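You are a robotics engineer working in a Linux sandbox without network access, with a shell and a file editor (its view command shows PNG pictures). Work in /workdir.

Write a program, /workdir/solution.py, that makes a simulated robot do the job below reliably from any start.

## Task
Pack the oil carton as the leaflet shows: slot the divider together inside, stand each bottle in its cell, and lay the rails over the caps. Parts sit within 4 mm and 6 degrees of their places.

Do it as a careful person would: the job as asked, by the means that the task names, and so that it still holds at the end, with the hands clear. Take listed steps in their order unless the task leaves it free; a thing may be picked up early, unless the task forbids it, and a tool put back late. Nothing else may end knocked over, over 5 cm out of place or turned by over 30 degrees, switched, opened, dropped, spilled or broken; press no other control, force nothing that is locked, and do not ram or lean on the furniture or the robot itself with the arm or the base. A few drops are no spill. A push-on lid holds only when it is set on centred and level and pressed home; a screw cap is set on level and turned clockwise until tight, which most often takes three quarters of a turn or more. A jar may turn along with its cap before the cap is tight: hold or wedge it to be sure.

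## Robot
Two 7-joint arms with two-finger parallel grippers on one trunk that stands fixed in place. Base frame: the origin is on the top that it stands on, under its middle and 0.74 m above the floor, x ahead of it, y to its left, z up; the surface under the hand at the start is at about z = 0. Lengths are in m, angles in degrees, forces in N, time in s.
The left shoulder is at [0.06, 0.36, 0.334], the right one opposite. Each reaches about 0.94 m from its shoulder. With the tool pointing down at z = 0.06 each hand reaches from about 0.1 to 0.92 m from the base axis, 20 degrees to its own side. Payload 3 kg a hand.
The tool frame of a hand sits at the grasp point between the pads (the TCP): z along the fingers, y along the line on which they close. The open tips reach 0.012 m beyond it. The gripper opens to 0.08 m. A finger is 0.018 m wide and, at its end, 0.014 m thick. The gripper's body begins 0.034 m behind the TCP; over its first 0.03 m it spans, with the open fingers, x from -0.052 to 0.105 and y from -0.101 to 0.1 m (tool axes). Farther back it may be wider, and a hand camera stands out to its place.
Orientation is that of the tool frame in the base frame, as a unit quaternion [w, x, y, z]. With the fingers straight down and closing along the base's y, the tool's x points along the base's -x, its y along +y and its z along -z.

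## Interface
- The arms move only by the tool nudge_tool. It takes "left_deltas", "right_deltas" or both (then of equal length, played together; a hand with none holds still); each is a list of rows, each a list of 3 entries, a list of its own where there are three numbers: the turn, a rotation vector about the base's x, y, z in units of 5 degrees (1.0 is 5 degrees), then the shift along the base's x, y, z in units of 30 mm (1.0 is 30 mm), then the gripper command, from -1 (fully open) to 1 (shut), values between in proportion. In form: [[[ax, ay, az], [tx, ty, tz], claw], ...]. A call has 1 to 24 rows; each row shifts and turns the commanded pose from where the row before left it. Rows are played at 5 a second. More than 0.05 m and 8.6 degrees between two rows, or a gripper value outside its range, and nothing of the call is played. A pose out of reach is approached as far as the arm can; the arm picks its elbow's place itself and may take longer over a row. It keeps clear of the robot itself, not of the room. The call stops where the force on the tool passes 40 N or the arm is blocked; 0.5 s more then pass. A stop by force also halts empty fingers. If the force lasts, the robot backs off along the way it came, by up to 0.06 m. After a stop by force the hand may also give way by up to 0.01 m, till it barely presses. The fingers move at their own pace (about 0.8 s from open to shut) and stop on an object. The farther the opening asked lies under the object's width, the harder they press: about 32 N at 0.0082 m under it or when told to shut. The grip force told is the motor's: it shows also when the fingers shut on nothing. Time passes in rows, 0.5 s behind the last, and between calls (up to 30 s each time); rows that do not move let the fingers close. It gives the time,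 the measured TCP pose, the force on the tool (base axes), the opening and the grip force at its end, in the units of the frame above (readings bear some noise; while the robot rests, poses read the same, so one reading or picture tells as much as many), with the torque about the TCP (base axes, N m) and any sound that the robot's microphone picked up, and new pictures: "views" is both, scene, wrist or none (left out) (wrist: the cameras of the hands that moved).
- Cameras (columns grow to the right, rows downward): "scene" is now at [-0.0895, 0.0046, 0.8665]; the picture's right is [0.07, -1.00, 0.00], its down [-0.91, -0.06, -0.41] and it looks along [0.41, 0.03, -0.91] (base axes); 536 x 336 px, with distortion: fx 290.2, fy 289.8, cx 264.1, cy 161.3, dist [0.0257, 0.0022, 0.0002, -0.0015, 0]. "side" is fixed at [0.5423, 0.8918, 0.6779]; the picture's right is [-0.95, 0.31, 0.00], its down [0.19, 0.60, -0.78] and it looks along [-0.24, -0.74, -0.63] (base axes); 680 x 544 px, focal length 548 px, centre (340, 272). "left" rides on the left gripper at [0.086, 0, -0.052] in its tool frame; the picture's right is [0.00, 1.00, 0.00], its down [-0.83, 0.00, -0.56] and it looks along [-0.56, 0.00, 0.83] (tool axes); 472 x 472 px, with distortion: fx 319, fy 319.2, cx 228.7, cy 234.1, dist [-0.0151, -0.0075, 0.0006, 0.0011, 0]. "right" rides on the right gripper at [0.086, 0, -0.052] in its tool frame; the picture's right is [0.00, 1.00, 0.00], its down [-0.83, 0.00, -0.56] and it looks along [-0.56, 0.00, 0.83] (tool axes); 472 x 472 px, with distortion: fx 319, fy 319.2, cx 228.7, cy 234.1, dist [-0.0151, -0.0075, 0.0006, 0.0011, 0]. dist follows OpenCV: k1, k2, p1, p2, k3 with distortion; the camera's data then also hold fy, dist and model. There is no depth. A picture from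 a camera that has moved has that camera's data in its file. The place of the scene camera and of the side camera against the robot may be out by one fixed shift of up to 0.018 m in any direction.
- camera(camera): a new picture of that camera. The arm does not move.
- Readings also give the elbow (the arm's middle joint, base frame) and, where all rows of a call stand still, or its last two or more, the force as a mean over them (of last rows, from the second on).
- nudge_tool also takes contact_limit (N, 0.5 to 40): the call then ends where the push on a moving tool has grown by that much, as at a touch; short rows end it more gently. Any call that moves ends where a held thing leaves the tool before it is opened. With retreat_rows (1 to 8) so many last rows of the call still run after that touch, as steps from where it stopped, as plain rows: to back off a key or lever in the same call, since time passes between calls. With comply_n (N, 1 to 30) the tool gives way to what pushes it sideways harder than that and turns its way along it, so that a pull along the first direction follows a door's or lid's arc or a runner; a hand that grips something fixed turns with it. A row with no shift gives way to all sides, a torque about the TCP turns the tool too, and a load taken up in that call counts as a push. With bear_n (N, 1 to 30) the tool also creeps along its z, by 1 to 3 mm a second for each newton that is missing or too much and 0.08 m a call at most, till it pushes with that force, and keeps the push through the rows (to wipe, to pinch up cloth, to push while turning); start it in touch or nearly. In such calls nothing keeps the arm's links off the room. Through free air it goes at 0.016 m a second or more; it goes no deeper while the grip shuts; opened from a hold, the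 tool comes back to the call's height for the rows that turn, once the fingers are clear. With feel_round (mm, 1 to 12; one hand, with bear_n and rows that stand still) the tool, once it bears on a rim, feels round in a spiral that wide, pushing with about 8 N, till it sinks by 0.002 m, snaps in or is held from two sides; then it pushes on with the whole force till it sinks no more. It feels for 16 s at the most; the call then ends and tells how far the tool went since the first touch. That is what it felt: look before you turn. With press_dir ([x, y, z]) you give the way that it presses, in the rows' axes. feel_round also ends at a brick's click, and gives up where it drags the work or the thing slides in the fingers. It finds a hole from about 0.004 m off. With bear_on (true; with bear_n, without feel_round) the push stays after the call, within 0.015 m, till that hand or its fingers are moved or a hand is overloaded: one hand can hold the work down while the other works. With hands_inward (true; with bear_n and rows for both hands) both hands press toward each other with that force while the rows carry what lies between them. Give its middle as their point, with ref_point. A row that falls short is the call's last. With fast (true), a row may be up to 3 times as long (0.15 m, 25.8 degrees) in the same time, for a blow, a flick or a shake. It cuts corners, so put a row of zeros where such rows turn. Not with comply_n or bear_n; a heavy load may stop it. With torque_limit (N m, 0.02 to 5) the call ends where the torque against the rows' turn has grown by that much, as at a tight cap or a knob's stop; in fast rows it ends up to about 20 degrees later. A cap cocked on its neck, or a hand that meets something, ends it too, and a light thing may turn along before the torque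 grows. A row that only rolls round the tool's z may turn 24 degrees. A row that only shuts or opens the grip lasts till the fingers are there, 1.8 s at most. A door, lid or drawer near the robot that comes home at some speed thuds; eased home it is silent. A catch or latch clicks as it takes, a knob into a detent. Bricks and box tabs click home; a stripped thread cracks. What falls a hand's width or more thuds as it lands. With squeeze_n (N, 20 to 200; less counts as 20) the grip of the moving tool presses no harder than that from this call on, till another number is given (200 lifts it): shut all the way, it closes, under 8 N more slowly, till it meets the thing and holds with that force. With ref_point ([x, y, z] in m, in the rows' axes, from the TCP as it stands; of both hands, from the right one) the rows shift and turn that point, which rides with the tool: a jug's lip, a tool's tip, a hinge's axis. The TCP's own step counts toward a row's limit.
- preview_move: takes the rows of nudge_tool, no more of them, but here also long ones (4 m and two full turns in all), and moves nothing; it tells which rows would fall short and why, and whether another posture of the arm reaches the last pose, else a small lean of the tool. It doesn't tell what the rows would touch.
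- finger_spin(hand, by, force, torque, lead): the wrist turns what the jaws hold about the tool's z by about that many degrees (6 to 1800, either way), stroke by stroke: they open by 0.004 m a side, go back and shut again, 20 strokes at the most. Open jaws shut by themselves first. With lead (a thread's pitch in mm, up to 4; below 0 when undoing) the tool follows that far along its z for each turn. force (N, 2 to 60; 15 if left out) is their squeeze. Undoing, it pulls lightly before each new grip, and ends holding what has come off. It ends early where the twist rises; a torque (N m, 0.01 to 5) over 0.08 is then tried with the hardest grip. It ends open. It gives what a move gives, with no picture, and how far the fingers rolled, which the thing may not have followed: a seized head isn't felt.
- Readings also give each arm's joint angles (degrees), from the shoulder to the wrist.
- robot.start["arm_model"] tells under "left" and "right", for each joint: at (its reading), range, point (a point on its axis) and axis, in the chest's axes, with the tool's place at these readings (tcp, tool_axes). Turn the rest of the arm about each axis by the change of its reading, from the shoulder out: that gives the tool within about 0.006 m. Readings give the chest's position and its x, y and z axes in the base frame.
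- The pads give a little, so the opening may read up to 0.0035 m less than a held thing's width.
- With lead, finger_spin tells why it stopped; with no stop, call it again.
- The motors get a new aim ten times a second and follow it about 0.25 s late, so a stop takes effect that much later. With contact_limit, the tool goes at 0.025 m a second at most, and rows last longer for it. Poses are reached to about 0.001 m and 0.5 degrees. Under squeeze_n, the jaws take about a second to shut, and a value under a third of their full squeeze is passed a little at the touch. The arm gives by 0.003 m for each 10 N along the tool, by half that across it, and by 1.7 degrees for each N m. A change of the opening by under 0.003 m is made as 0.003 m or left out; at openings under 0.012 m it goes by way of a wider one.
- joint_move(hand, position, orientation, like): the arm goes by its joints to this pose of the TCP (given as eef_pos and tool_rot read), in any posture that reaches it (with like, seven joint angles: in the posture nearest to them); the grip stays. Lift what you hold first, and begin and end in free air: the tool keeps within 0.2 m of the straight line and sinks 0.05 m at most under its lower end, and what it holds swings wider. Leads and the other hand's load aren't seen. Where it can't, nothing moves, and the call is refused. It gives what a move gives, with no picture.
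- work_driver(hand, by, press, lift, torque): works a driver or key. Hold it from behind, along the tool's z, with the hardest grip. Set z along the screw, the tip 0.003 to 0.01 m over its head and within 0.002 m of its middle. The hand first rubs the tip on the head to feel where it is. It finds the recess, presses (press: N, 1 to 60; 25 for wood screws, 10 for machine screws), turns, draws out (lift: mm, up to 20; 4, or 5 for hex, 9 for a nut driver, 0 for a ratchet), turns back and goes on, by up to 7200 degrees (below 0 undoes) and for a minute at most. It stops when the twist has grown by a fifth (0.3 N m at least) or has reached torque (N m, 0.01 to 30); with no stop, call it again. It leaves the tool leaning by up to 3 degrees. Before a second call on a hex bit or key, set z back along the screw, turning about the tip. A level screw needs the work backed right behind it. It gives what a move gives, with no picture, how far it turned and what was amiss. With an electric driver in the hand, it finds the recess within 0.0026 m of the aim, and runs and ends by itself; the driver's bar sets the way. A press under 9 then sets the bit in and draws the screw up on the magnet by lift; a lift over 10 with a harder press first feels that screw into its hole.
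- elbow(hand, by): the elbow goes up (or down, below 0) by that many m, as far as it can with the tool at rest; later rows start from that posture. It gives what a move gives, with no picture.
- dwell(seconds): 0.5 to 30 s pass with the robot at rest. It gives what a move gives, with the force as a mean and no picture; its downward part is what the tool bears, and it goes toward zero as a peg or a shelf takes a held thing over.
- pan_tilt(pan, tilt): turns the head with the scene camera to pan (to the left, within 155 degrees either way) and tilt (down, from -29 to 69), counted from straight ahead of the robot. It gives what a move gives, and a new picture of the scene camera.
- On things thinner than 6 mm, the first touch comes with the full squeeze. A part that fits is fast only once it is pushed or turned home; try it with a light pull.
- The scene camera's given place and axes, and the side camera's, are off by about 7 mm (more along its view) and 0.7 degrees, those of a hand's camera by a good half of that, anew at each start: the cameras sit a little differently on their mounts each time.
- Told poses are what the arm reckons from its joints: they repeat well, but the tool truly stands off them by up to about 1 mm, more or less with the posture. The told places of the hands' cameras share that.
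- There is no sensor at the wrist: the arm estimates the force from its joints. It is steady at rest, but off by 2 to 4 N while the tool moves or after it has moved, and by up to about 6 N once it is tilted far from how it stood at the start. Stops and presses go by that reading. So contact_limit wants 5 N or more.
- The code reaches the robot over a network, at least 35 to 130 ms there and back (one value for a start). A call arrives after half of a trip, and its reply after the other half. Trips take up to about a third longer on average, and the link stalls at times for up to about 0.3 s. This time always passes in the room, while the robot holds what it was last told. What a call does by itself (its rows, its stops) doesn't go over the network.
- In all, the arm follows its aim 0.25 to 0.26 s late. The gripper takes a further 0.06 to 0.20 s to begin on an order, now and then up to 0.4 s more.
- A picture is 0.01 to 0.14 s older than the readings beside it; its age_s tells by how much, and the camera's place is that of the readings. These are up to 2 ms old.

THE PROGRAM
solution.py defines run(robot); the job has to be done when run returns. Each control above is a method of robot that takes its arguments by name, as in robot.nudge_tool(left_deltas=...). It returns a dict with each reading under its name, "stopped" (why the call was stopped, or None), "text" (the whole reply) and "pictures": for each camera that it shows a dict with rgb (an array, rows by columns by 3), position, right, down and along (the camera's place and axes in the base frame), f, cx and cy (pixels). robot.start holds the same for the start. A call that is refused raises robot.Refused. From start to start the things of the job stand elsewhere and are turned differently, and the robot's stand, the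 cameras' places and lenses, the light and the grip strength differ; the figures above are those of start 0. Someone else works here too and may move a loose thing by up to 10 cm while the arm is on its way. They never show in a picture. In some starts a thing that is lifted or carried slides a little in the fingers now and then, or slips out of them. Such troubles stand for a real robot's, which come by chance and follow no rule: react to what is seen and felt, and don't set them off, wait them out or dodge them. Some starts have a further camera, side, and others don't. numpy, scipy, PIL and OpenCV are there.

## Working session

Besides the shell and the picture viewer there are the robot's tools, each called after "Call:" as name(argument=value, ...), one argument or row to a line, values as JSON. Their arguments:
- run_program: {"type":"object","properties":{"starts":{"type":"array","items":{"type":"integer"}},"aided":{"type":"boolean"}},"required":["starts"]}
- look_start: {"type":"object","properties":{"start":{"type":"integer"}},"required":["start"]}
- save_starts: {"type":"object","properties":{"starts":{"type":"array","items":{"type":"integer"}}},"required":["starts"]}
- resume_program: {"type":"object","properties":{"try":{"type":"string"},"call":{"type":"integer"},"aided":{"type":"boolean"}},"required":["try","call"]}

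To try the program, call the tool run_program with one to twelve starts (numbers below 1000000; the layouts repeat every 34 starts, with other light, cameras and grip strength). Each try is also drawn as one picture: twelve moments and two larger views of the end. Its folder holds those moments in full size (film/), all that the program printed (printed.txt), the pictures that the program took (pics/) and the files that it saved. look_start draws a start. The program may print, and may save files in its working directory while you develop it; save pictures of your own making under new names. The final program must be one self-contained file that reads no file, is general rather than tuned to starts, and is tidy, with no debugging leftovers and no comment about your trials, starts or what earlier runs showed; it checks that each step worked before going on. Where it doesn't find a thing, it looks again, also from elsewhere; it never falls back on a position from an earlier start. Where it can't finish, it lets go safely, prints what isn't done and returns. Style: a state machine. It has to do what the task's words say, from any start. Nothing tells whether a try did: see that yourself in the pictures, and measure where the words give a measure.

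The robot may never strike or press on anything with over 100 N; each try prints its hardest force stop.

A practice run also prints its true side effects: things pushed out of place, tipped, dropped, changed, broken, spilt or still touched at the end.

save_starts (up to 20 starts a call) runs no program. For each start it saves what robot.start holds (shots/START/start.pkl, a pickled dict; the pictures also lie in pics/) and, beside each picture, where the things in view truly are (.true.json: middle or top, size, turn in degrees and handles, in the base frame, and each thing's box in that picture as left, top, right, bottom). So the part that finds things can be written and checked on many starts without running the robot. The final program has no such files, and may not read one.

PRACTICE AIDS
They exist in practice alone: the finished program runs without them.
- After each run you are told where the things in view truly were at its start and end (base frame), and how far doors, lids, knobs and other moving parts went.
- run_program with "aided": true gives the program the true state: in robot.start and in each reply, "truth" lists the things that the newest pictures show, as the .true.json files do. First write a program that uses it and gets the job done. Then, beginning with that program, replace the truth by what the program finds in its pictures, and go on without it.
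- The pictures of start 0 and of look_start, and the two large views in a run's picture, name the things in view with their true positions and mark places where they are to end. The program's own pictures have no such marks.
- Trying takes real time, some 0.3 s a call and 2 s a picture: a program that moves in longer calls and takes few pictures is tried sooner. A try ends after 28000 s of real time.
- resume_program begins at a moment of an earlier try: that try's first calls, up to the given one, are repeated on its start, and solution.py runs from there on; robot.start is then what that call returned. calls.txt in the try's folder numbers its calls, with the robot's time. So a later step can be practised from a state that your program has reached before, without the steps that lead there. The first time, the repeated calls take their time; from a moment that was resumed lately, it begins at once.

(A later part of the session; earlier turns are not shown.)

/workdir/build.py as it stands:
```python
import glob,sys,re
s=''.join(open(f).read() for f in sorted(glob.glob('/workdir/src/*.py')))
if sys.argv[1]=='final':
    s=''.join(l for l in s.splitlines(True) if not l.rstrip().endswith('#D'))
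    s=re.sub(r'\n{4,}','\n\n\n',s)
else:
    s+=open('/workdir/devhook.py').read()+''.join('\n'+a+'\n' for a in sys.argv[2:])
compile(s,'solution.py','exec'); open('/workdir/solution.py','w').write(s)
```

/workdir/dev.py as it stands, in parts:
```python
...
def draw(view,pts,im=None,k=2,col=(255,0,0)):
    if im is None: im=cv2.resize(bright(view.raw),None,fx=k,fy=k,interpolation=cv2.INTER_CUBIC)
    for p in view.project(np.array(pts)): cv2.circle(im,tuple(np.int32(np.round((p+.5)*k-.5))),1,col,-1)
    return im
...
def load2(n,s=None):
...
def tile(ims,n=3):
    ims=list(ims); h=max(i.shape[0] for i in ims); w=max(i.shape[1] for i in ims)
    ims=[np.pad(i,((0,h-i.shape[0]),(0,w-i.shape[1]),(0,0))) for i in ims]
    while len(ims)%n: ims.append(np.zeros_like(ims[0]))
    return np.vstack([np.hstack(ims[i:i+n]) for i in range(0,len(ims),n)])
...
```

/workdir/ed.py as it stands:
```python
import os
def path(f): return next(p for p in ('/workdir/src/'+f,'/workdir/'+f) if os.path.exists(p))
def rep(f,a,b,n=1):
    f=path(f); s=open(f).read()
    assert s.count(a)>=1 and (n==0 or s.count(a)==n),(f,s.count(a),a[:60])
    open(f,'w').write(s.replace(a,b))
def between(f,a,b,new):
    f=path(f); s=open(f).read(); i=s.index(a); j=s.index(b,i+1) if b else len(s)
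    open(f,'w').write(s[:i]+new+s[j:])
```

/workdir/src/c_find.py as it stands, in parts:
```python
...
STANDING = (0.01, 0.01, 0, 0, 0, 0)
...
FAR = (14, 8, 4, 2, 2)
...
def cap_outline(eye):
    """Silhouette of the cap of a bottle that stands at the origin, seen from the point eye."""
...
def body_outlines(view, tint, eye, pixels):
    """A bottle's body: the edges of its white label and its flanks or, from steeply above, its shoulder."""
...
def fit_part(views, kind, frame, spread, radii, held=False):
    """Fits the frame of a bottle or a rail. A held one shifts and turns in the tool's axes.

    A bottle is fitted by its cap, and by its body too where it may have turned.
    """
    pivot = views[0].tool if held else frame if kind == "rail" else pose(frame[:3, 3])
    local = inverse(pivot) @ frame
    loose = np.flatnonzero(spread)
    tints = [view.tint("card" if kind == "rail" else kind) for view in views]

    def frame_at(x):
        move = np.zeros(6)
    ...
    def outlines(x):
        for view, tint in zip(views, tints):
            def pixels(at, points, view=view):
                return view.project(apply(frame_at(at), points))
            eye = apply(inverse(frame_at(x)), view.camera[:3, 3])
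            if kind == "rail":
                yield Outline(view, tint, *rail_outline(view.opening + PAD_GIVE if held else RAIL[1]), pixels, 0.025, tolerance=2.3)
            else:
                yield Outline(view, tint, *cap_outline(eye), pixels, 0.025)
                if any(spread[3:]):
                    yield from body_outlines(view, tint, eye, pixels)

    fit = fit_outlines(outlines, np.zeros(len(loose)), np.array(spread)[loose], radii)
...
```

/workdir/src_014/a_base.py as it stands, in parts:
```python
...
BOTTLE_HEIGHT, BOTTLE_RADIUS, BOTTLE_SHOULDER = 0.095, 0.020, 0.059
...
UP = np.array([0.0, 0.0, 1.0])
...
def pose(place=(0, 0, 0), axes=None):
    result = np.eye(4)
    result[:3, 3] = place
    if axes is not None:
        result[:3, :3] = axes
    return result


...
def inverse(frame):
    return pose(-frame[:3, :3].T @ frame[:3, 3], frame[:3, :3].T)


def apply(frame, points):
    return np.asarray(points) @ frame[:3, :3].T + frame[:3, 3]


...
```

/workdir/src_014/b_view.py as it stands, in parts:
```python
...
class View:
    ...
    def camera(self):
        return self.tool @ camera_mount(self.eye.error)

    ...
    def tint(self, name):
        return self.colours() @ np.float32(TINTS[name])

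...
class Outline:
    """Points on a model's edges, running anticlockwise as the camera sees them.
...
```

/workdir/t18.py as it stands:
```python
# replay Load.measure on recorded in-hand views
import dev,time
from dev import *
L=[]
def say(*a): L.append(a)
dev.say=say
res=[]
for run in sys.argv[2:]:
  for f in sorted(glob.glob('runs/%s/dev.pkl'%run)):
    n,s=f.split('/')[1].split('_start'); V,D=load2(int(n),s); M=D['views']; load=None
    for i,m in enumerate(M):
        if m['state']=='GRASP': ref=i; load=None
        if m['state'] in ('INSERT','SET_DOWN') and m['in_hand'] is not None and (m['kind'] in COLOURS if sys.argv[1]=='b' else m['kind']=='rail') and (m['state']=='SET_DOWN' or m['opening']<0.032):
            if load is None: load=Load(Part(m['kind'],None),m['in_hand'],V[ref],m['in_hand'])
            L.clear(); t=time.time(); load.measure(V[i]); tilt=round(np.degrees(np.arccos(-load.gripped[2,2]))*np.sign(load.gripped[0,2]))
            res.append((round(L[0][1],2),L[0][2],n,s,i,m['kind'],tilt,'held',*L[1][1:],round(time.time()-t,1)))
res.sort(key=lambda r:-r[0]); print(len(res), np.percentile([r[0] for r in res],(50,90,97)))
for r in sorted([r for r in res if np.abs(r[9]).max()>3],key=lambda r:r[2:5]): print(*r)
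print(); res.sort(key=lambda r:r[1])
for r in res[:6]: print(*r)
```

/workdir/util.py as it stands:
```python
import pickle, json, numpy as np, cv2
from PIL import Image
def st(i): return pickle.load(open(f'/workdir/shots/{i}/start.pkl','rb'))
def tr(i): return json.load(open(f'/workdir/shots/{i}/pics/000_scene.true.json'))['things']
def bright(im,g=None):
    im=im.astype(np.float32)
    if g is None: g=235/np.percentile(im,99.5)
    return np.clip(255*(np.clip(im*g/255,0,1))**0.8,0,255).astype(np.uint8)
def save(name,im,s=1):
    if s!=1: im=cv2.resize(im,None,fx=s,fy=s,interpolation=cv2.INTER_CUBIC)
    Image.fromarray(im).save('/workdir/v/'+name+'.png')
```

View /workdir/v/a.png

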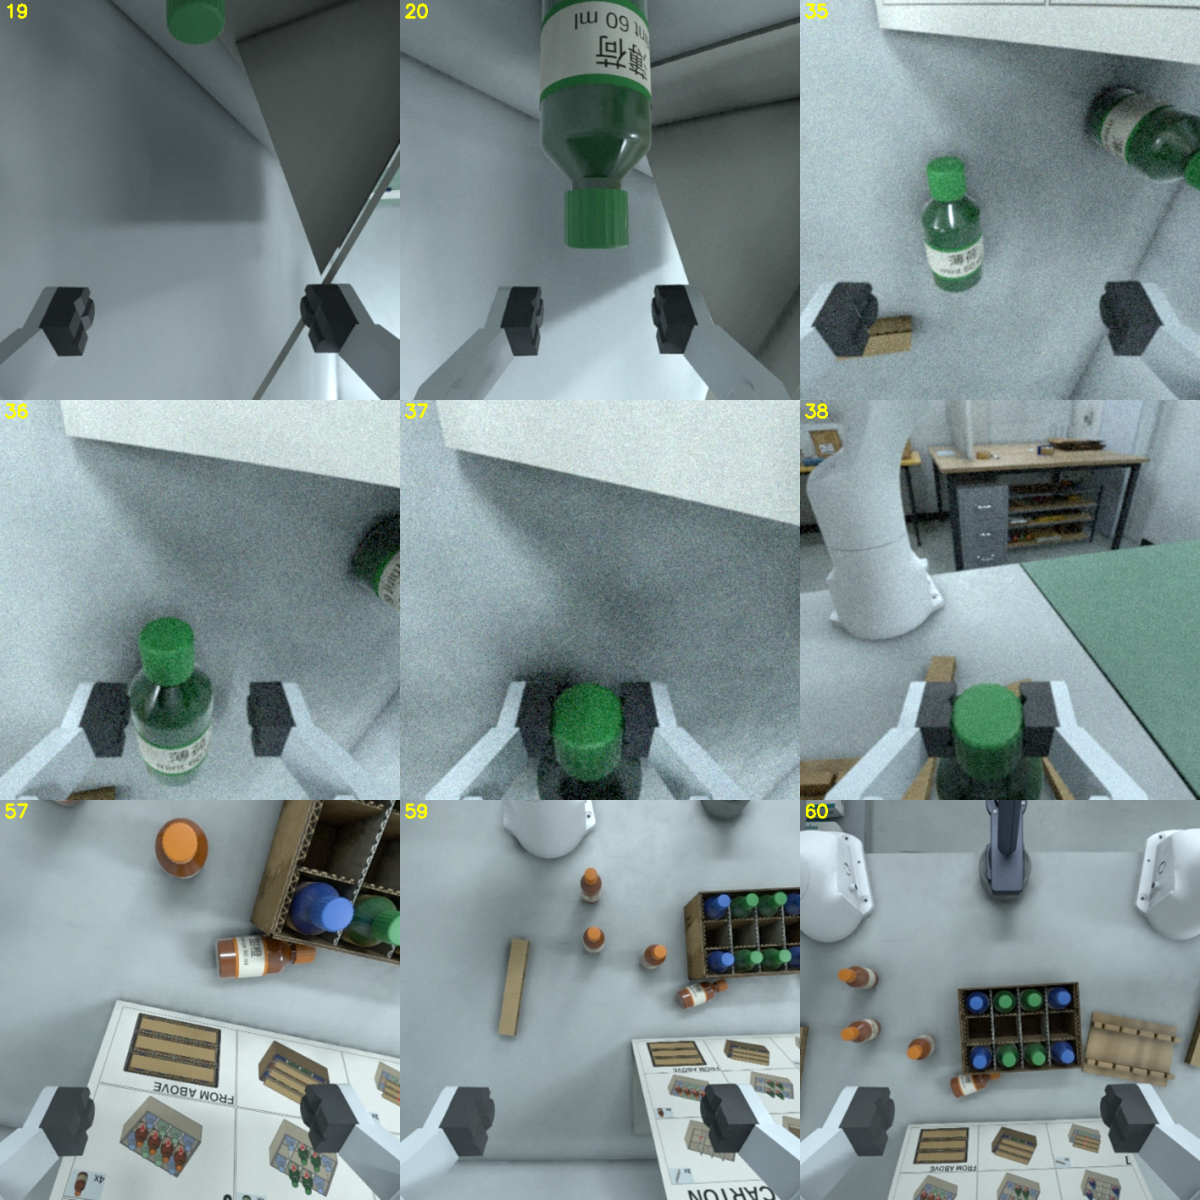

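```bash
cd /workdir && cat > t19.py <<'E'
from dev import *
import dev
V,D=load2(18,159); ims=[]
for i in (20,28,45,15):
    v=V[i]; f=pose((0.6502,-0.2457,0)) if i!=15 else pose((0.0732,-0.168,0))
    for spread in (STANDING,(0.01,0.01,0,1e-3,0,0)):
        fit=fit_part([v],'green',f,spread,FAR); print(i,fit.x[:2,3]*1000,round(fit.support,2),fit.sigma[:2]*1000)
    eye=apply(inverse(fit.x),v.camera[:3,3]); t=v.tint('green')
    im=cv2.resize(np.uint8(np.clip(np.dstack([t]*3)*300+60,0,255)),None,fx=2,fy=2); 
    for o in [cap_outline(eye)]+[(o.points,) for o in body_outlines(v,t,eye,None)]: draw(v,apply(fit.x,o[0]),im)
    ims.append(im[0:700,250:700])
save('a',tile(ims,4))
E
OMP_NUM_THREADS=1 python t19.py
```

```text
20 [ 651.89 -242.1 ] 0.38 [0.41 0.51]
20 [ 649.81 -245.72] 0.56 [0.1 0.1]
28 [ 652.31 -240.92] 0.48 [0.39 0.58]
28 [ 650.14 -245.66] 0.48 [0.1  0.11]
45 [ 650.88 -243.76] 0.69 [0.19 0.33]
45 [ 650.07 -245.71] 0.63 [0.1 0.1]
15 [  72.94 -168.53] 0.65 [0.14 0.14]
15 [  72.94 -168.5 ] 0.54 [0.14 0.15]
```

View /workdir/v/a.png

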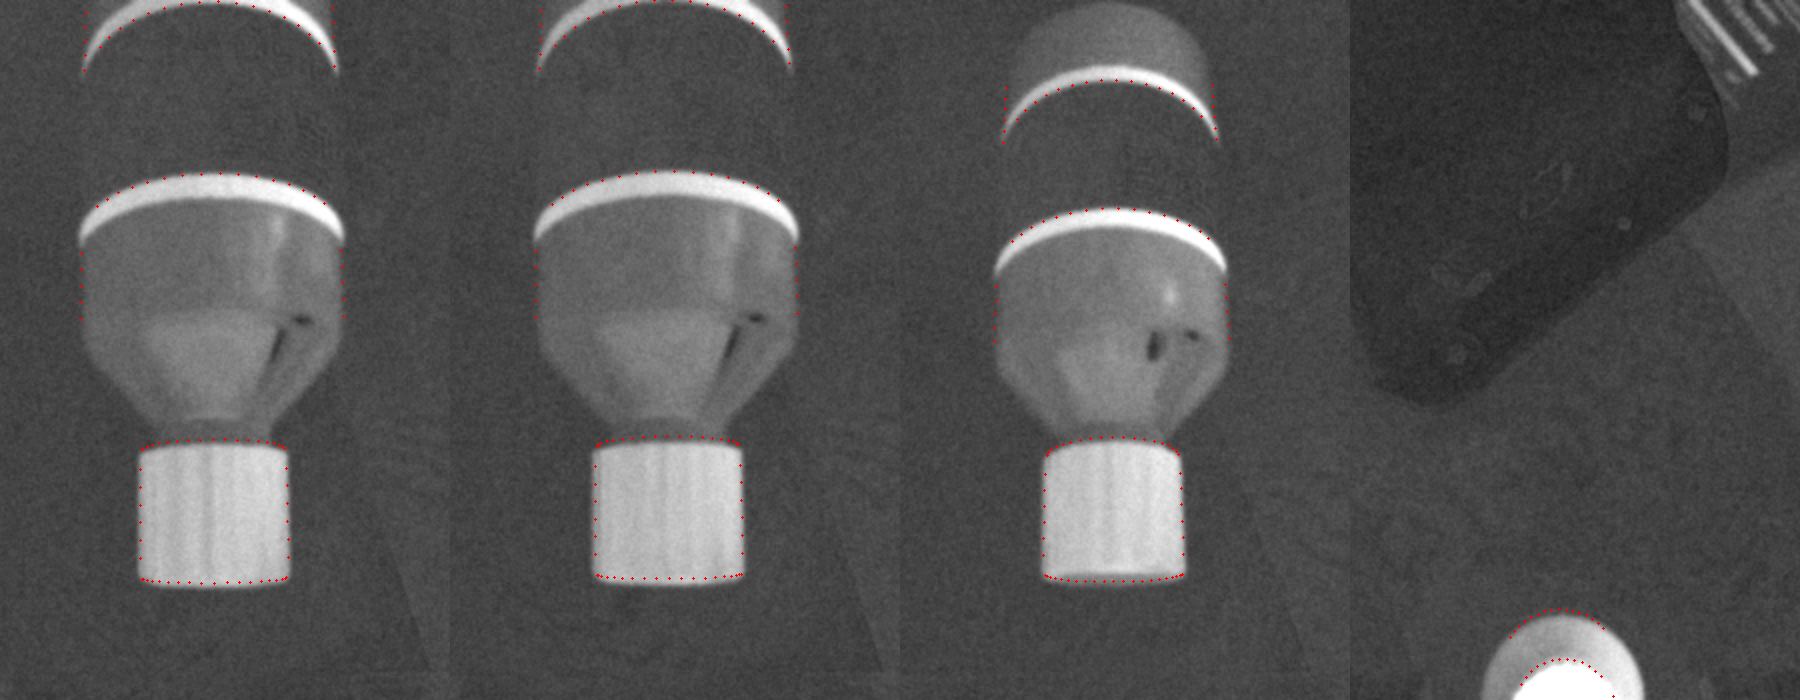

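```bash
cd /workdir && cat > p.py <<'E'
from ed import *
rep('c_find.py','''                yield Outline(view, tint, *cap_outline(eye), pixels, 0.025)
                if any(spread[3:]):
                    yield from body_outlines(view, tint, eye, pixels)
''','''                bottle = [Outline(view, tint, *cap_outline(eye), pixels, 0.025)]
                if any(spread[3:]) or eye[2] - BOTTLE_HEIGHT < 0.5 * np.hypot(*eye[:2]):
                    bottle += body_outlines(view, tint, eye, pixels)
                tolerance = max(1.0, 0.0005 * view.focal[0] / np.linalg.norm(eye - BOTTLE_HEIGHT * UP))
                yield from (replace(outline, tolerance=tolerance * outline.tolerance) for outline in bottle)
''')
rep('c_find.py','''and by its body too where it may have turned.''','''and by its body too where it may have turned or is seen from the side.''')
E
python p.py; OMP_NUM_THREADS=1 python t19.py; OMP_NUM_THREADS=1 python t18.py b '014_*' '018*' | cut -c1-130; python build.py dev
```

```text
20 [ 649.81 -245.72] 0.66 [0.1 0.1]
20 [ 649.81 -245.72] 0.66 [0.1 0.1]
28 [ 650.14 -245.66] 0.64 [0.1  0.11]
28 [ 650.14 -245.66] 0.64 [0.1  0.11]
45 [ 650.07 -245.71] 0.8 [0.1 0.1]
45 [ 650.07 -245.71] 0.8 [0.1 0.1]
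15 [  72.94 -168.53] 0.68 [0.14 0.14]
15 [  72.94 -168.5 ] 0.57 [0.14 0.15]
176 [0.14 0.43 0.66]
3.35 1.0 014 166 116 orange 60 held 0.92 [ 1.84 -0.03 -3.26] [-0.02 -1.25 -0.  ] 21.3 0.1

0.24 0.48 018 159 75 orange 10 held 0.48 [0. 0. 0.] [0. 0. 0.] 21.5 0.0
0.06 0.5 014 162 98 orange 10 held 0.5 [0. 0. 0.] [0. 0. 0.] 21.2 0.0
0.12 0.59 014 160 83 orange 10 held 0.59 [0. 0. 0.] [0. 0. 0.] 21.8 0.0
0.27 0.6 014 138 109 orange 10 held 0.6 [0. 0. 0.] [0. 0. 0.] 21.7 0.0
0.05 0.68 014 137 83 orange 10 held 0.68 [0. 0. 0.] [0. 0. 0.] 21.8 0.0
0.46 0.75 014 137 78 green 30 held 0.75 [0. 0. 0.] [0. 0. 0.] 21.8 0.0
```

Call:
run_program(
  starts=[170,171,172,176,181,193,198,200,173,175,184,185],
)

```text
start 170: the program ran to its end; ended at 577 s after 460 calls; force stops 0; side effects: none; picture: runs/019_start170/film.png
truly, at the start (base frame, m): oil carton middle [0.316, 0.0, 0.038], turned -84.0 degrees; short strip middle [0.37, 0.179, 0.039], turned -168.0 degrees; short strip middle [0.363, 0.213, 0.039], turned -168.0 degrees; short strip middle [0.356, 0.247, 0.039], turned -168.0 degrees; long strip middle [0.349, 0.281, 0.039], turned -168.0 degrees; long strip middle [0.341, 0.316, 0.039], turned -168.0 degrees; blue oil bottle middle [0.157, 0.08, 0.048], turned 99.0 degrees; green oil bottle middle [0.348, -0.199, 0.048], turned -86.0 degrees; green oil bottle middle [0.448, -0.122, 0.048], turned -63.0 degrees; blue oil bottle middle [0.471, -0.4, 0.048], turned -91.0 degrees; orange oil bottle middle [0.083, -0.012, 0.048], turned 93.0 degrees; orange oil bottle middle [0.371, -0.464, 0.048], turned 173.0 degrees; orange oil bottle middle [0.334, -0.271, 0.048], turned -41.0 degrees; orange oil bottle middle [0.522, -0.202, 0.048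], turned -155.0 degrees; blue oil bottle middle [0.466, -0.02, 0.048], turned 20.0 degrees; green oil bottle middle [0.168, -0.215, 0.048], turned 112.0 degrees
truly, at the end (base frame, m): oil carton middle [0.314, 0.001, 0.038], turned -84.0 degrees; short strip middle [0.319, -0.048, 0.037], turned -173.0 degrees; short strip middle [0.314, 0.001, 0.037], turned -174.0 degrees; short strip middle [0.31, 0.05, 0.037], turned -174.0 degrees; long strip middle [0.339, 0.004, 0.037], turned 96.0 degrees; long strip middle [0.29, -0.002, 0.037], turned 96.0 degrees; blue oil bottle middle [0.258, 0.069, 0.054], turned 31.0 degrees; green oil bottle middle [0.268, -0.028, 0.054], turned -65.0 degrees; green oil bottle middle [0.365, -0.019, 0.054], turned -42.0 degrees; blue oil bottle middle [0.273, -0.076, 0.054], turned -54.0 degrees; orange oil bottle middle [0.305, 0.074, 0.054], turned 23.0 degrees; orange oil bottle middle [0.317, -0.023, 0.054], turned -121.0 degrees; orange oil bottle middle [0.311, 0.025, 0.054], turned -35.0 degrees; orange oil bottle middle [0.322, -0.072, 0.054], turned -104.0 degrees; blue oil bottle middle [0.354, 0.079, 0.054], turned -169.0 degrees; green oil bottle middle [0.264, 0.021, 0.054], turned 73.0 degrees
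The carton is packed.

start 171: the program ran to its end; ended at 698 s after 547 calls; force stops 0; side effects: none; picture: runs/019_start171/film.png
truly, at the start (base frame, m): oil carton middle [0.176, 0.051, 0.038], turned -74.0 degrees; short strip middle [0.339, 0.24, 0.039], turned -177.0 degrees; short strip middle [0.337, 0.274, 0.039], turned -177.0 degrees; short strip middle [0.335, 0.309, 0.039], turned -177.0 degrees; long strip middle [0.333, 0.344, 0.039], turned -177.0 degrees; long strip middle [0.331, 0.379, 0.039], turned -177.0 degrees; blue oil bottle middle [0.359, -0.15, 0.048], turned -179.0 degrees; green oil bottle middle [0.088, -0.125, 0.048], turned 178.0 degrees; green oil bottle middle [0.454, -0.37, 0.048], turned 146.0 degrees; blue oil bottle middle [0.484, -0.001, 0.048], turned -111.0 degrees; orange oil bottle middle [0.147, -0.208, 0.048], turned -4.0 degrees; orange oil bottle middle [0.331, -0.225, 0.048], turned -142.0 degrees; orange oil bottle middle [0.499, -0.249, 0.048], turned -102.0 degrees; orange oil bottle middle [0.177, -0.304, 0.048], turned -97.0 degrees; blue oil bottle middle [0.362, 0.018, 0.048], turned -43.0 degrees; green oil bottle middle [0.347, 0.145, 0.048], turned -176.0 degrees
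truly, at the end (base frame, m): oil carton middle [0.173, 0.052, 0.038], turned -73.0 degrees; short strip middle [0.161, 0.098, 0.037], turned -164.0 degrees; short strip middle [0.173, 0.051, 0.037], turned -163.0 degrees; short strip middle [0.188, 0.004, 0.037], turned -163.0 degrees; long strip middle [0.197, 0.058, 0.037], turned 107.0 degrees; long strip middle [0.15, 0.044, 0.037], turned 107.0 degrees; blue oil bottle middle [0.147, -0.033, 0.054], turned -178.0 degrees; green oil bottle middle [0.119, 0.062, 0.054], turned 150.0 degrees; green oil bottle middle [0.228, 0.042, 0.054], turned 148.0 degrees; blue oil bottle middle [0.2, 0.135, 0.054], turned 115.0 degrees; orange oil bottle middle [0.167, 0.075, 0.054], turned -32.0 degrees; orange oil bottle middle [0.18, 0.028, 0.054], turned -110.0 degrees; orange oil bottle middle [0.194, -0.019, 0.054], turned -41.0 degrees; orange oil bottle middle [0.153, 0.122, 0.054], turned -140.0 degrees; blue oil bottle middle [0.241, -0.004, 0.054], turned -155.0 degrees; green oil bottle middle [0.212, 0.089, 0.054], turned 170.0 degrees
The carton is packed.

start 172: the program ran to its end; ended at 754 s after 563 calls; force stops 0; side effects: none; picture: runs/019_start172/film.png
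truly, at the start (base frame, m): oil carton middle [0.314, 0.02, 0.038], turned -90.0 degrees; short strip middle [0.417, 0.164, 0.039], turned 179.0 degrees; short strip middle [0.418, 0.199, 0.039], turned 179.0 degrees; short strip middle [0.418, 0.234, 0.039], turned 179.0 degrees; long strip middle [0.419, 0.269, 0.039], turned 179.0 degrees; long strip middle [0.42, 0.304, 0.039], turned 179.0 degrees; blue oil bottle middle [0.128, -0.022, 0.048], turned 34.0 degrees; green oil bottle middle [0.065, -0.226, 0.048], turned -88.0 degrees; green oil bottle middle [0.299, -0.153, 0.048], turned -53.0 degrees; blue oil bottle middle [0.293, -0.275, 0.048], turned -153.0 degrees; orange oil bottle middle [0.399, -0.262, 0.048], turned -2.0 degrees; orange oil bottle middle [0.517, -0.246, 0.048], turned 170.0 degrees; orange oil bottle middle [0.19, -0.128, 0.048], turned -124.0 degrees; orange oil bottle middle [0.41, -0.186, 0.048], turned 135.0 degrees; blue oil bottle middle [0.434, -0.073, 0.048], turned -37.0 degrees; green oil bottle middle [0.344, -0.369, 0.048], turned 15.0 degrees
truly, at the end (base frame, m): oil carton middle [0.313, 0.02, 0.038], turned -90.0 degrees; short strip middle [0.313, -0.029, 0.037], turned -180.0 degrees; short strip middle [0.312, 0.069, 0.037], turned 180.0 degrees; short strip middle [0.313, 0.021, 0.037], turned 180.0 degrees; long strip middle [0.288, 0.02, 0.037], turned 90.0 degrees; long strip middle [0.337, 0.02, 0.037], turned 90.0 degrees; blue oil bottle middle [0.361, 0.095, 0.054], turned -56.0 degrees; green oil bottle middle [0.264, 0.045, 0.054], turned -119.0 degrees; green oil bottle middle [0.362, -0.003, 0.054], turned -8.0 degrees; blue oil bottle middle [0.263, 0.094, 0.054], turned 177.0 degrees;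 orange oil bottle middle [0.312, -0.005, 0.054], turned 13.0 degrees; orange oil bottle middle [0.313, 0.045, 0.054], turned -175.0 degrees; orange oil bottle middle [0.312, 0.093, 0.054], turned -110.0 degrees; orange oil bottle middle [0.312, -0.052, 0.054], turned -135.0 degrees; blue oil bottle middle [0.264, -0.052, 0.054], turned -7.0 degrees; green oil bottle middle [0.263, -0.004, 0.054], turned 15.0 degrees
The carton is packed.

start 176: the program ran to its end; ended at 636 s after 507 calls; force stops 0; side effects: none; picture: runs/019_start176/film.png
truly, at the start (base frame, m): oil carton middle [0.205, 0.016, 0.038], turned 16.0 degrees; short strip middle [0.402, 0.169, 0.039], turned 178.0 degrees; short strip middle [0.403, 0.204, 0.039], turned 178.0 degrees; short strip middle [0.404, 0.239, 0.039], turned 178.0 degrees; long strip middle [0.406, 0.274, 0.039], turned 178.0 degrees; long strip middle [0.407, 0.309, 0.039], turned 178.0 degrees; blue oil bottle middle [0.473, 0.099, 0.048], turned 146.0 degrees; green oil bottle middle [0.196, -0.411, 0.048], turned -148.0 degrees; green oil bottle middle [0.414, -0.129, 0.048], turned -39.0 degrees; blue oil bottle middle [0.341, -0.136, 0.048], turned -155.0 degrees; orange oil bottle middle [0.155, -0.233, 0.048], turned 56.0 degrees; orange oil bottle middle [0.406, -0.221, 0.048], turned 119.0 degrees; orange oil bottle middle [0.478, 0.016, 0.048], turned 158.0 degrees; orange oil bottle middle [0.321, -0.229, 0.048], turned 135.0 degrees; blue oil bottle middle [0.533, -0.254, 0.048], turned 2.0 degrees; green oil bottle middle [0.357, -0.395, 0.048], turned 37.0 degrees
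truly, at the end (base frame, m): oil carton middle [0.203, 0.018, 0.038], turned 17.0 degrees; short strip middle [0.204, 0.017, 0.037], turned 107.0 degrees; short strip middle [0.156, 0.003, 0.037], turned 107.0 degrees; short strip middle [0.25, 0.032, 0.037], turned 106.0 degrees; long strip middle [0.21, -0.006, 0.037], turned -163.0 degrees; long strip middle [0.196, 0.041, 0.037], turned -163.0 degrees; blue oil bottle middle [0.147, -0.05, 0.054], turned -167.0 degrees; green oil bottle middle [0.212, 0.072, 0.054], turned -146.0 degrees; green oil bottle middle [0.166, 0.058, 0.054], turned -22.0 degrees; blue oil bottle middle [0.118, 0.044, 0.054], turned 162.0 degrees; orange oil bottle middle [0.273, 0.039, 0.054], turned 28.0 degrees; orange oil bottle middle [0.18, 0.01, 0.054], turned 151.0 degrees; orange oil bottle middle [0.132, -0.004, 0.054], turned 160.0 degrees; orange oil bottle middle [0.227, 0.025, 0.054], turned -179.0 degrees; blue oil bottle middle [0.287, -0.007, 0.054], turned 19.0 degrees; green oil bottle middle [0.241, -0.022, 0.054], turned 114.0 degrees
The carton is packed.

start 181: the program ran to its end; ended at 1122 s after 720 calls; force stops 0; side effects: none; picture: runs/019_start181/film.png
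truly, at the start (base frame, m): oil carton middle [0.156, 0.158, 0.038], turned 177.0 degrees; short strip middle [0.334, 0.323, 0.039], turned -171.0 degrees; short strip middle [0.329, 0.357, 0.039], turned -171.0 degrees; short strip middle [0.323, 0.392, 0.039], turned -171.0 degrees; long strip middle [0.318, 0.426, 0.039], turned -171.0 degrees; long strip middle [0.313, 0.461, 0.039], turned -171.0 degrees; blue oil bottle middle [0.482, -0.134, 0.048], turned 10.0 degrees; green oil bottle middle [0.377, -0.022, 0.048], turned 7.0 degrees; green oil bottle middle [0.371, -0.14, 0.048], turned -103.0 degrees; blue oil bottle middle [0.379, 0.091, 0.048], turned -131.0 degrees; orange oil bottle middle [0.302, -0.052, 0.048], turned 27.0 degrees; orange oil bottle middle [0.305, 0.022, 0.048], turned 50.0 degrees; orange oil bottle middle [0.028, -0.092, 0.048], turned 11.0 degrees; orange oil bottle middle [0.314, -0.269, 0.048], turned -64.0 degrees; blue oil bottle middle [0.348, 0.257, 0.048], turned -175.0 degrees; green oil bottle middle [0.089, 0.016, 0.048], turned 98.0 degrees
truly, at the end (base frame, m): oil carton middle [0.156, 0.155, 0.038], turned 176.0 degrees; short strip middle [0.107, 0.158, 0.037], turned 87.0 degrees; short strip middle [0.204, 0.153, 0.037], turned -93.0 degrees; short strip middle [0.156, 0.155, 0.037], turned 86.0 degrees; long strip middle [0.154, 0.131, 0.037], turned 176.0 degrees; long strip middle [0.157, 0.18, 0.037], turned 176.0 degrees; blue oil bottle middle [0.225, 0.1, 0.054], turned 36.0 degrees; green oil bottle middle [0.128, 0.108, 0.054], turned 48.0 degrees; green oil bottle middle [0.177, 0.105, 0.054], turned -47.0 degrees; blue oil bottle middle [0.086, 0.209, 0.054], turned 149.0 degrees; orange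 oil bottle middle [0.133, 0.157, 0.054], turned -37.0 degrees; orange oil bottle middle [0.083, 0.16, 0.054], turned -29.0 degrees; orange oil bottle middle [0.229, 0.151, 0.054], turned 21.0 degrees; orange oil bottle middle [0.181, 0.154, 0.054], turned -68.0 degrees; blue oil bottle middle [0.078, 0.111, 0.054], turned 137.0 degrees; green oil bottle middle [0.184, 0.202, 0.054], turned -11.0 degrees
The carton is packed.

start 193: the program ran to its end; ended at 630 s after 494 calls; force stops 0; side effects: none; picture: runs/019_start193/film.png
truly, at the start (base frame, m): oil carton middle [0.304, 0.022, 0.038], turned -87.0 degrees; short strip middle [0.341, 0.184, 0.039], turned 169.0 degrees; short strip middle [0.348, 0.218, 0.039], turned 169.0 degrees; short strip middle [0.354, 0.252, 0.039], turned 169.0 degrees; long strip middle [0.361, 0.287, 0.039], turned 169.0 degrees; long strip middle [0.368, 0.321, 0.039], turned 169.0 degrees; blue oil bottle middle [0.452, 0.107, 0.048], turned 14.0 degrees; green oil bottle middle [0.18, 0.084, 0.048], turned 92.0 degrees; green oil bottle middle [0.073, -0.169, 0.048], turned -77.0 degrees; blue oil bottle middle [0.137, -0.074, 0.048], turned 82.0 degrees; orange oil bottle middle [0.208, -0.276, 0.048], turned 17.0 degrees; orange oil bottle middle [0.34, -0.16, 0.048], turned 134.0 degrees; orange oil bottle middle [0.433, -0.126, 0.048], turned 61.0 degrees; orange oil bottle middle [0.308, -0.272, 0.048], turned -78.0 degrees; blue oil bottle middle [0.404, -0.278, 0.048], turned 102.0 degrees; green oil bottle middle [0.65, -0.246, 0.048], turned 31.0 degrees
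truly, at the end (base frame, m): oil carton middle [0.302, 0.023, 0.038], turned -87.0 degrees; short strip middle [0.3, 0.072, 0.037], turned -177.0 degrees; short strip middle [0.302, 0.023, 0.037], turned -177.0 degrees; short strip middle [0.305, -0.025, 0.037], turned -176.0 degrees; long strip middle [0.327, 0.025, 0.037], turned 93.0 degrees; long strip middle [0.278, 0.022, 0.037], turned 93.0 degrees; blue oil bottle middle [0.355, -0.047, 0.054], turned -162.0 degrees; green oil bottle middle [0.254, -0.005, 0.054], turned 95.0 degrees; green oil bottle middle [0.349, 0.051, 0.054], turned -134.0 degrees; blue oil bottle middle [0.248, 0.094, 0.054], turned 85.0 degrees; orange oil bottle middle [0.298, 0.097, 0.054], turned -84.0 degrees; orange oil bottle middle [0.304, 0.0, 0.054], turned 138.0 degrees; orange oil bottle middle [0.307, -0.051, 0.054], turned 110.0 degrees; orange oil bottle middle [0.3, 0.048, 0.054], turned -105.0 degrees; blue oil bottle middle [0.257, -0.053, 0.054], turned 135.0 degrees; green oil bottle middle [0.251, 0.046, 0.054], turned 96.0 degrees
The carton is packed.

start 198: the program ran to its end; ended at 606 s after 375 calls; force stops 0; side effects: none; picture: runs/019_start198/film.png
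truly, at the start (base frame, m): oil carton middle [0.308, -0.181, 0.038], turned -92.0 degrees; short strip middle [0.287, -0.024, 0.039], turned 180.0 degrees; short strip middle [0.287, 0.011, 0.039], turned 180.0 degrees; short strip middle [0.287, 0.046, 0.039], turned 180.0 degrees; long strip middle [0.287, 0.081, 0.039], turned 180.0 degrees; long strip middle [0.287, 0.116, 0.039], turned 180.0 degrees; blue oil bottle middle [0.443, -0.173, 0.048], turned -174.0 degrees; green oil bottle middle [0.224, -0.35, 0.048], turned 43.0 degrees; green oil bottle middle [0.391, -0.448, 0.048], turned -39.0 degrees; blue oil bottle middle [0.426, -0.253, 0.048], turned 89.0 degrees; orange oil bottle middle [0.156, -0.49, 0.048], turned -135.0 degrees; orange oil bottle middle [0.235, -0.466, 0.048], turned -148.0 degrees; orange oil bottle middle [0.566, -0.423, 0.048], turned 105.0 degrees; orange oil bottle middle [0.543, -0.592, 0.048], turned -142.0 degrees; blue oil bottle middle [0.402, -0.355, 0.048], turned 56.0 degrees; green oil bottle middle [0.432, -0.018, 0.048], turned -158.0 degrees
truly, at the end (base frame, m): oil carton middle [0.307, -0.181, 0.038], turned -92.0 degrees; short strip middle [0.307, -0.182, 0.037], turned 178.0 degrees; short strip middle [0.443, 0.371, 0.002], turned -165.0 degrees; short strip middle [0.305, -0.23, 0.037], turned 178.0 degrees; long strip middle [0.332, -0.182, 0.037], turned 88.0 degrees; long strip middle [0.282, -0.18, 0.037], turned 88.0 degrees; blue oil bottle middle [0.443, -0.173, 0.048], turned -174.0 degrees; green oil bottle middle [0.224, -0.35, 0.048], turned 43.0 degrees; green oil bottle middle [0.391, -0.448, 0.048], turned -39.0 degrees; blue oil bottle middle [0.426, -0.253, 0.048], turned 89.0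 degrees; orange oil bottle middle [0.156, -0.49, 0.048], turned -135.0 degrees; orange oil bottle middle [0.235, -0.466, 0.048], turned -148.0 degrees; orange oil bottle middle [0.566, -0.423, 0.048], turned 105.0 degrees; orange oil bottle middle [0.543, -0.592, 0.048], turned -142.0 degrees; blue oil bottle middle [0.402, -0.355, 0.048], turned 56.0 degrees; green oil bottle middle [0.432, -0.018, 0.048], turned -158.0 degrees
Not packed: short, blue, blue, blue, blue, green, green, green, green, orange, orange, orange, orange, rail, rail, rail

start 200: the program ran to its end; ended at 623 s after 481 calls; force stops 0; side effects: none; picture: runs/019_start200/film.png
truly, at the start (base frame, m): oil carton middle [0.314, -0.18, 0.038], turned -90.0 degrees; short strip middle [0.382, -0.023, 0.039], turned -179.0 degrees; short strip middle [0.382, 0.012, 0.039], turned -179.0 degrees; short strip middle [0.381, 0.047, 0.039], turned -179.0 degrees; long strip middle [0.381, 0.082, 0.039], turned -179.0 degrees; long strip middle [0.38, 0.117, 0.039], turned -179.0 degrees; blue oil bottle middle [0.24, -0.005, 0.048], turned -135.0 degrees; green oil bottle middle [0.189, -0.458, 0.048], turned 25.0 degrees; green oil bottle middle [0.174, -0.165, 0.048], turned -58.0 degrees; blue oil bottle middle [0.285, -0.368, 0.048], turned 51.0 degrees; orange oil bottle middle [0.082, -0.47, 0.048], turned 61.0 degrees; orange oil bottle middle [0.191, -0.347, 0.048], turned 165.0 degrees; orange oil bottle middle [0.399, -0.428, 0.048], turned 73.0 degrees; orange oil bottle middle [0.58, -0.483, 0.048], turned -157.0 degrees; blue oil bottle middle [0.434, -0.182, 0.048], turned -77.0 degrees; green oil bottle middle [0.363, -0.495, 0.048], turned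 -6.0 degrees
truly, at the end (base frame, m): oil carton middle [0.313, -0.179, 0.038], turned -90.0 degrees; short strip middle [0.313, -0.179, 0.037], turned -180.0 degrees; short strip middle [0.313, -0.13, 0.037], turned -180.0 degrees; short strip middle [0.314, -0.228, 0.037], turned -180.0 degrees; long strip middle [0.289, -0.179, 0.037], turned 90.0 degrees; long strip middle [0.338, -0.179, 0.037], turned 90.0 degrees; blue oil bottle middle [0.265, -0.253, 0.054], turned 165.0 degrees; green oil bottle middle [0.264, -0.155, 0.054], turned 55.0 degrees; green oil bottle middle [0.362, -0.154, 0.054], turned -58.0 degrees; blue oil bottle middle [0.362, -0.106, 0.054], turned 22.0 degrees; orange oil bottle middle [0.312, -0.154, 0.054], turned -164.0 degrees; orange oil bottle middle [0.313, -0.253, 0.054], turned 118.0 degrees; blue oil bottle middle [0.362, -0.252, 0.054], turned -48.0 degrees; green oil bottle middle [0.264, -0.203, 0.054], turned 39.0 degrees; green oil bottle middle [0.362, -0.204, 0.054], turned -90.0 degrees; blue oil bottle middle [0.264, -0.106, 0.054], turned -70.0 degrees
The carton is packed.

start 173: the program ran to its end; ended at 752 s after 575 calls; force stops 0; side effects: none; picture: runs/019_start173/film.png
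truly, at the start (base frame, m): oil carton middle [0.37, 0.066, 0.038], turned 2.0 degrees; short strip middle [0.374, 0.185, 0.039], turned -176.0 degrees; short strip middle [0.371, 0.22, 0.039], turned -176.0 degrees; short strip middle [0.369, 0.255, 0.039], turned -176.0 degrees; long strip middle [0.366, 0.29, 0.039], turned -176.0 degrees; long strip middle [0.363, 0.325, 0.039], turned -176.0 degrees; blue oil bottle middle [0.301, -0.234, 0.048], turned 91.0 degrees; green oil bottle middle [0.538, -0.337, 0.048], turned 127.0 degrees; green oil bottle middle [0.065, -0.162, 0.048], turned 47.0 degrees; blue oil bottle middle [0.255, -0.087, 0.048], turned 28.0 degrees; orange oil bottle middle [0.202, -0.401, 0.048], turned 132.0 degrees; orange oil bottle middle [0.081, -0.061, 0.048], turned -81.0 degrees; orange oil bottle middle [0.393, -0.263, 0.048], turned 154.0 degrees; orange oil bottle middle [0.154, -0.23, 0.048], turned -47.0 degrees; blue oil bottle middle [0.477, -0.09, 0.048], turned -125.0 degrees; green oil bottle middle [0.175, -0.066, 0.048], turned -141.0 degrees
truly, at the end (base frame, m): oil carton middle [0.369, 0.066, 0.038], turned 1.0 degrees; short strip middle [0.419, 0.067, 0.037], turned 91.0 degrees; short strip middle [0.321, 0.065, 0.037], turned 91.0 degrees; short strip middle [0.369, 0.066, 0.037], turned 91.0 degrees; long strip middle [0.37, 0.041, 0.037], turned -179.0 degrees; long strip middle [0.369, 0.09, 0.037], turned -179.0 degrees; blue oil bottle middle [0.443, 0.117, 0.054], turned 137.0 degrees; green oil bottle middle [0.347, 0.018, 0.054], turned 158.0 degrees; green oil bottle middle [0.393, 0.115, 0.054], turned 35.0 degrees; blue oil bottle middle [0.444, 0.018, 0.054], turned -1.0 degrees; orange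 oil bottle middle [0.442, 0.068, 0.054], turned -18.0 degrees; orange oil bottle middle [0.344, 0.065, 0.054], turned -58.0 degrees; orange oil bottle middle [0.295, 0.067, 0.054], turned 155.0 degrees; orange oil bottle middle [0.395, 0.067, 0.054], turned -31.0 degrees; blue oil bottle middle [0.294, 0.114, 0.054], turned -154.0 degrees; green oil bottle middle [0.395, 0.018, 0.054], turned -140.0 degrees
The carton is packed.

start 175: the program ran to its end; ended at 667 s after 535 calls; force stops 0; side effects: none; picture: runs/019_start175/film.png
truly, at the start (base frame, m): oil carton middle [0.302, 0.016, 0.038], turned -93.0 degrees; short strip middle [0.355, 0.177, 0.039], turned 178.0 degrees; short strip middle [0.356, 0.212, 0.039], turned 178.0 degrees; short strip middle [0.357, 0.247, 0.039], turned 178.0 degrees; long strip middle [0.358, 0.282, 0.039], turned 178.0 degrees; long strip middle [0.359, 0.317, 0.039], turned 178.0 degrees; blue oil bottle middle [0.42, -0.157, 0.048], turned -2.0 degrees; green oil bottle middle [0.334, -0.189, 0.048], turned -151.0 degrees; green oil bottle middle [0.498, -0.258, 0.048], turned 18.0 degrees; blue oil bottle middle [0.074, -0.087, 0.048], turned 150.0 degrees; orange oil bottle middle [0.176, -0.041, 0.048], turned -29.0 degrees; orange oil bottle middle [0.135, -0.223, 0.048], turned 32.0 degrees; orange oil bottle middle [0.277, -0.321, 0.048], turned 166.0 degrees; orange oil bottle middle [0.415, -0.282, 0.048], turned -156.0 degrees; blue oil bottle middle [0.624, -0.209, 0.048], turned -16.0 degrees; green oil bottle middle [0.248, -0.22, 0.048], turned -159.0 degrees
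truly, at the end (base frame, m): oil carton middle [0.3, 0.018, 0.038], turned -93.0 degrees; short strip middle [0.303, 0.067, 0.037], turned 178.0 degrees; short strip middle [0.3, 0.019, 0.037], turned 177.0 degrees; short strip middle [0.297, -0.031, 0.037], turned 177.0 degrees; long strip middle [0.325, 0.017, 0.037], turned 87.0 degrees; long strip middle [0.276, 0.019, 0.037], turned 87.0 degrees; blue oil bottle middle [0.255, 0.093, 0.054], turned -95.0 degrees; green oil bottle middle [0.35, 0.04, 0.054], turned -169.0 degrees; green oil bottle middle [0.347, -0.009, 0.054], turned 60.0 degrees; blue oil bottle middle [0.353, 0.089, 0.054], turned 73.0 degrees; orange oil bottle middle [0.299, -0.006, 0.054], turned -62.0 degrees; orange oil bottle middle [0.303, 0.091, 0.054], turned 59.0 degrees; orange oil bottle middle [0.302, 0.042, 0.054], turned 137.0 degrees; orange oil bottle middle [0.296, -0.056, 0.054], turned -83.0 degrees; blue oil bottle middle [0.247, -0.053, 0.054], turned 57.0 degrees; green oil bottle middle [0.251, 0.046, 0.054], turned -177.0 degrees
The carton is packed.

start 184: the program ran to its end; ended at 656 s after 500 calls; force stops 0; side effects: none; picture: runs/019_start184/film.png
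truly, at the start (base frame, m): oil carton middle [0.264, 0.17, 0.038], turned -90.0 degrees; short strip middle [0.369, 0.325, 0.039], turned -171.0 degrees; short strip middle [0.363, 0.36, 0.039], turned -171.0 degrees; short strip middle [0.358, 0.395, 0.039], turned -171.0 degrees; long strip middle [0.352, 0.429, 0.039], turned -171.0 degrees; long strip middle [0.346, 0.464, 0.039], turned -171.0 degrees; blue oil bottle middle [0.384, 0.223, 0.048], turned 19.0 degrees; green oil bottle middle [0.094, -0.017, 0.048], turned -28.0 degrees; green oil bottle middle [0.092, 0.066, 0.048], turned 93.0 degrees; blue oil bottle middle [0.217, 0.012, 0.048], turned 51.0 degrees; orange oil bottle middle [0.283, 0.018, 0.048], turned 91.0 degrees; orange oil bottle middle [0.052, -0.147, 0.048], turned 7.0 degrees; orange oil bottle middle [0.355, 0.009, 0.048], turned 74.0 degrees; orange oil bottle middle [0.421, -0.132, 0.048], turned -52.0 degrees; blue oil bottle middle [0.201, -0.104, 0.048], turned 125.0 degrees; green oil bottle middle [0.275, -0.087, 0.048], turned -19.0 degrees
truly, at the end (base frame, m): oil carton middle [0.262, 0.17, 0.038], turned -90.0 degrees; short strip middle [0.263, 0.219, 0.037], turned -180.0 degrees; short strip middle [0.262, 0.17, 0.037], turned 180.0 degrees; short strip middle [0.262, 0.122, 0.037], turned -180.0 degrees; long strip middle [0.238, 0.17, 0.037], turned 90.0 degrees; long strip middle [0.287, 0.17, 0.037], turned 90.0 degrees; blue oil bottle middle [0.312, 0.098, 0.054], turned 65.0 degrees; green oil bottle middle [0.213, 0.195, 0.054], turned -42.0 degrees; green oil bottle middle [0.311, 0.196, 0.054], turned 63.0 degrees; blue oil bottle middle [0.31, 0.244, 0.054], turned -23.0 degrees; orange oil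 bottle middle [0.262, 0.194, 0.054], turned 76.0 degrees; orange oil bottle middle [0.262, 0.243, 0.054], turned -22.0 degrees; orange oil bottle middle [0.262, 0.146, 0.054], turned 59.0 degrees; orange oil bottle middle [0.263, 0.097, 0.054], turned 22.0 degrees; blue oil bottle middle [0.213, 0.243, 0.054], turned 155.0 degrees; green oil bottle middle [0.213, 0.146, 0.054], turned -48.0 degrees
The carton is packed.

start 185: the program ran to its end; ended at 689 s after 499 calls; force stops 0; side effects: none; picture: runs/019_start185/film.png
truly, at the start (base frame, m): oil carton middle [0.252, 0.118, 0.038], turned -87.0 degrees; short strip middle [0.328, 0.263, 0.039], turned -180.0 degrees; short strip middle [0.328, 0.298, 0.039], turned -180.0 degrees; short strip middle [0.328, 0.333, 0.039], turned -180.0 degrees; long strip middle [0.328, 0.368, 0.039], turned -180.0 degrees; long strip middle [0.328, 0.403, 0.039], turned -180.0 degrees; blue oil bottle middle [0.172, -0.076, 0.048], turned 68.0 degrees; green oil bottle middle [0.33, -0.052, 0.048], turned 173.0 degrees; green oil bottle middle [0.436, -0.019, 0.048], turned 2.0 degrees; blue oil bottle middle [0.407, 0.109, 0.048], turned -117.0 degrees; orange oil bottle middle [0.092, -0.23, 0.048], turned -66.0 degrees; orange oil bottle middle [0.081, 0.047, 0.048], turned -86.0 degrees; orange oil bottle middle [0.11, 0.158, 0.048], turned 147.0 degrees; orange oil bottle middle [0.248, -0.232, 0.048], turned 33.0 degrees; blue oil bottle middle [0.394, -0.194, 0.048], turned 167.0 degrees; green oil bottle middle [0.147, -0.148, 0.048], turned -94.0 degrees
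truly, at the end (base frame, m): oil carton middle [0.25, 0.119, 0.038], turned -87.0 degrees; short strip middle [0.25, 0.119, 0.037], turned -177.0 degrees; short strip middle [0.253, 0.07, 0.037], turned -177.0 degrees; short strip middle [0.248, 0.168, 0.037], turned -177.0 degrees; long strip middle [0.226, 0.118, 0.037], turned 93.0 degrees; long strip middle [0.275, 0.12, 0.037], turned 93.0 degrees; blue oil bottle middle [0.196, 0.19, 0.054], turned 12.0 degrees; green oil bottle middle [0.297, 0.146, 0.054], turned 177.0 degrees; green oil bottle middle [0.299, 0.096, 0.054], turned 6.0 degrees; blue oil bottle middle [0.304, 0.048, 0.054], turned 141.0 degrees; orange oil bottle middle [0.247, 0.193, 0.054], turned -92.0 degrees; orange oil bottle middle [0.252, 0.095, 0.054], turned -68.0 degrees; orange oil bottle middle [0.249, 0.143, 0.054], turned 121.0 degrees; orange oil bottle middle [0.255, 0.046, 0.054], turned -39.0 degrees; blue oil bottle middle [0.296, 0.195, 0.054], turned 5.0 degrees; green oil bottle middle [0.199, 0.142, 0.054], turned -151.0 degrees
The carton is packed.
```

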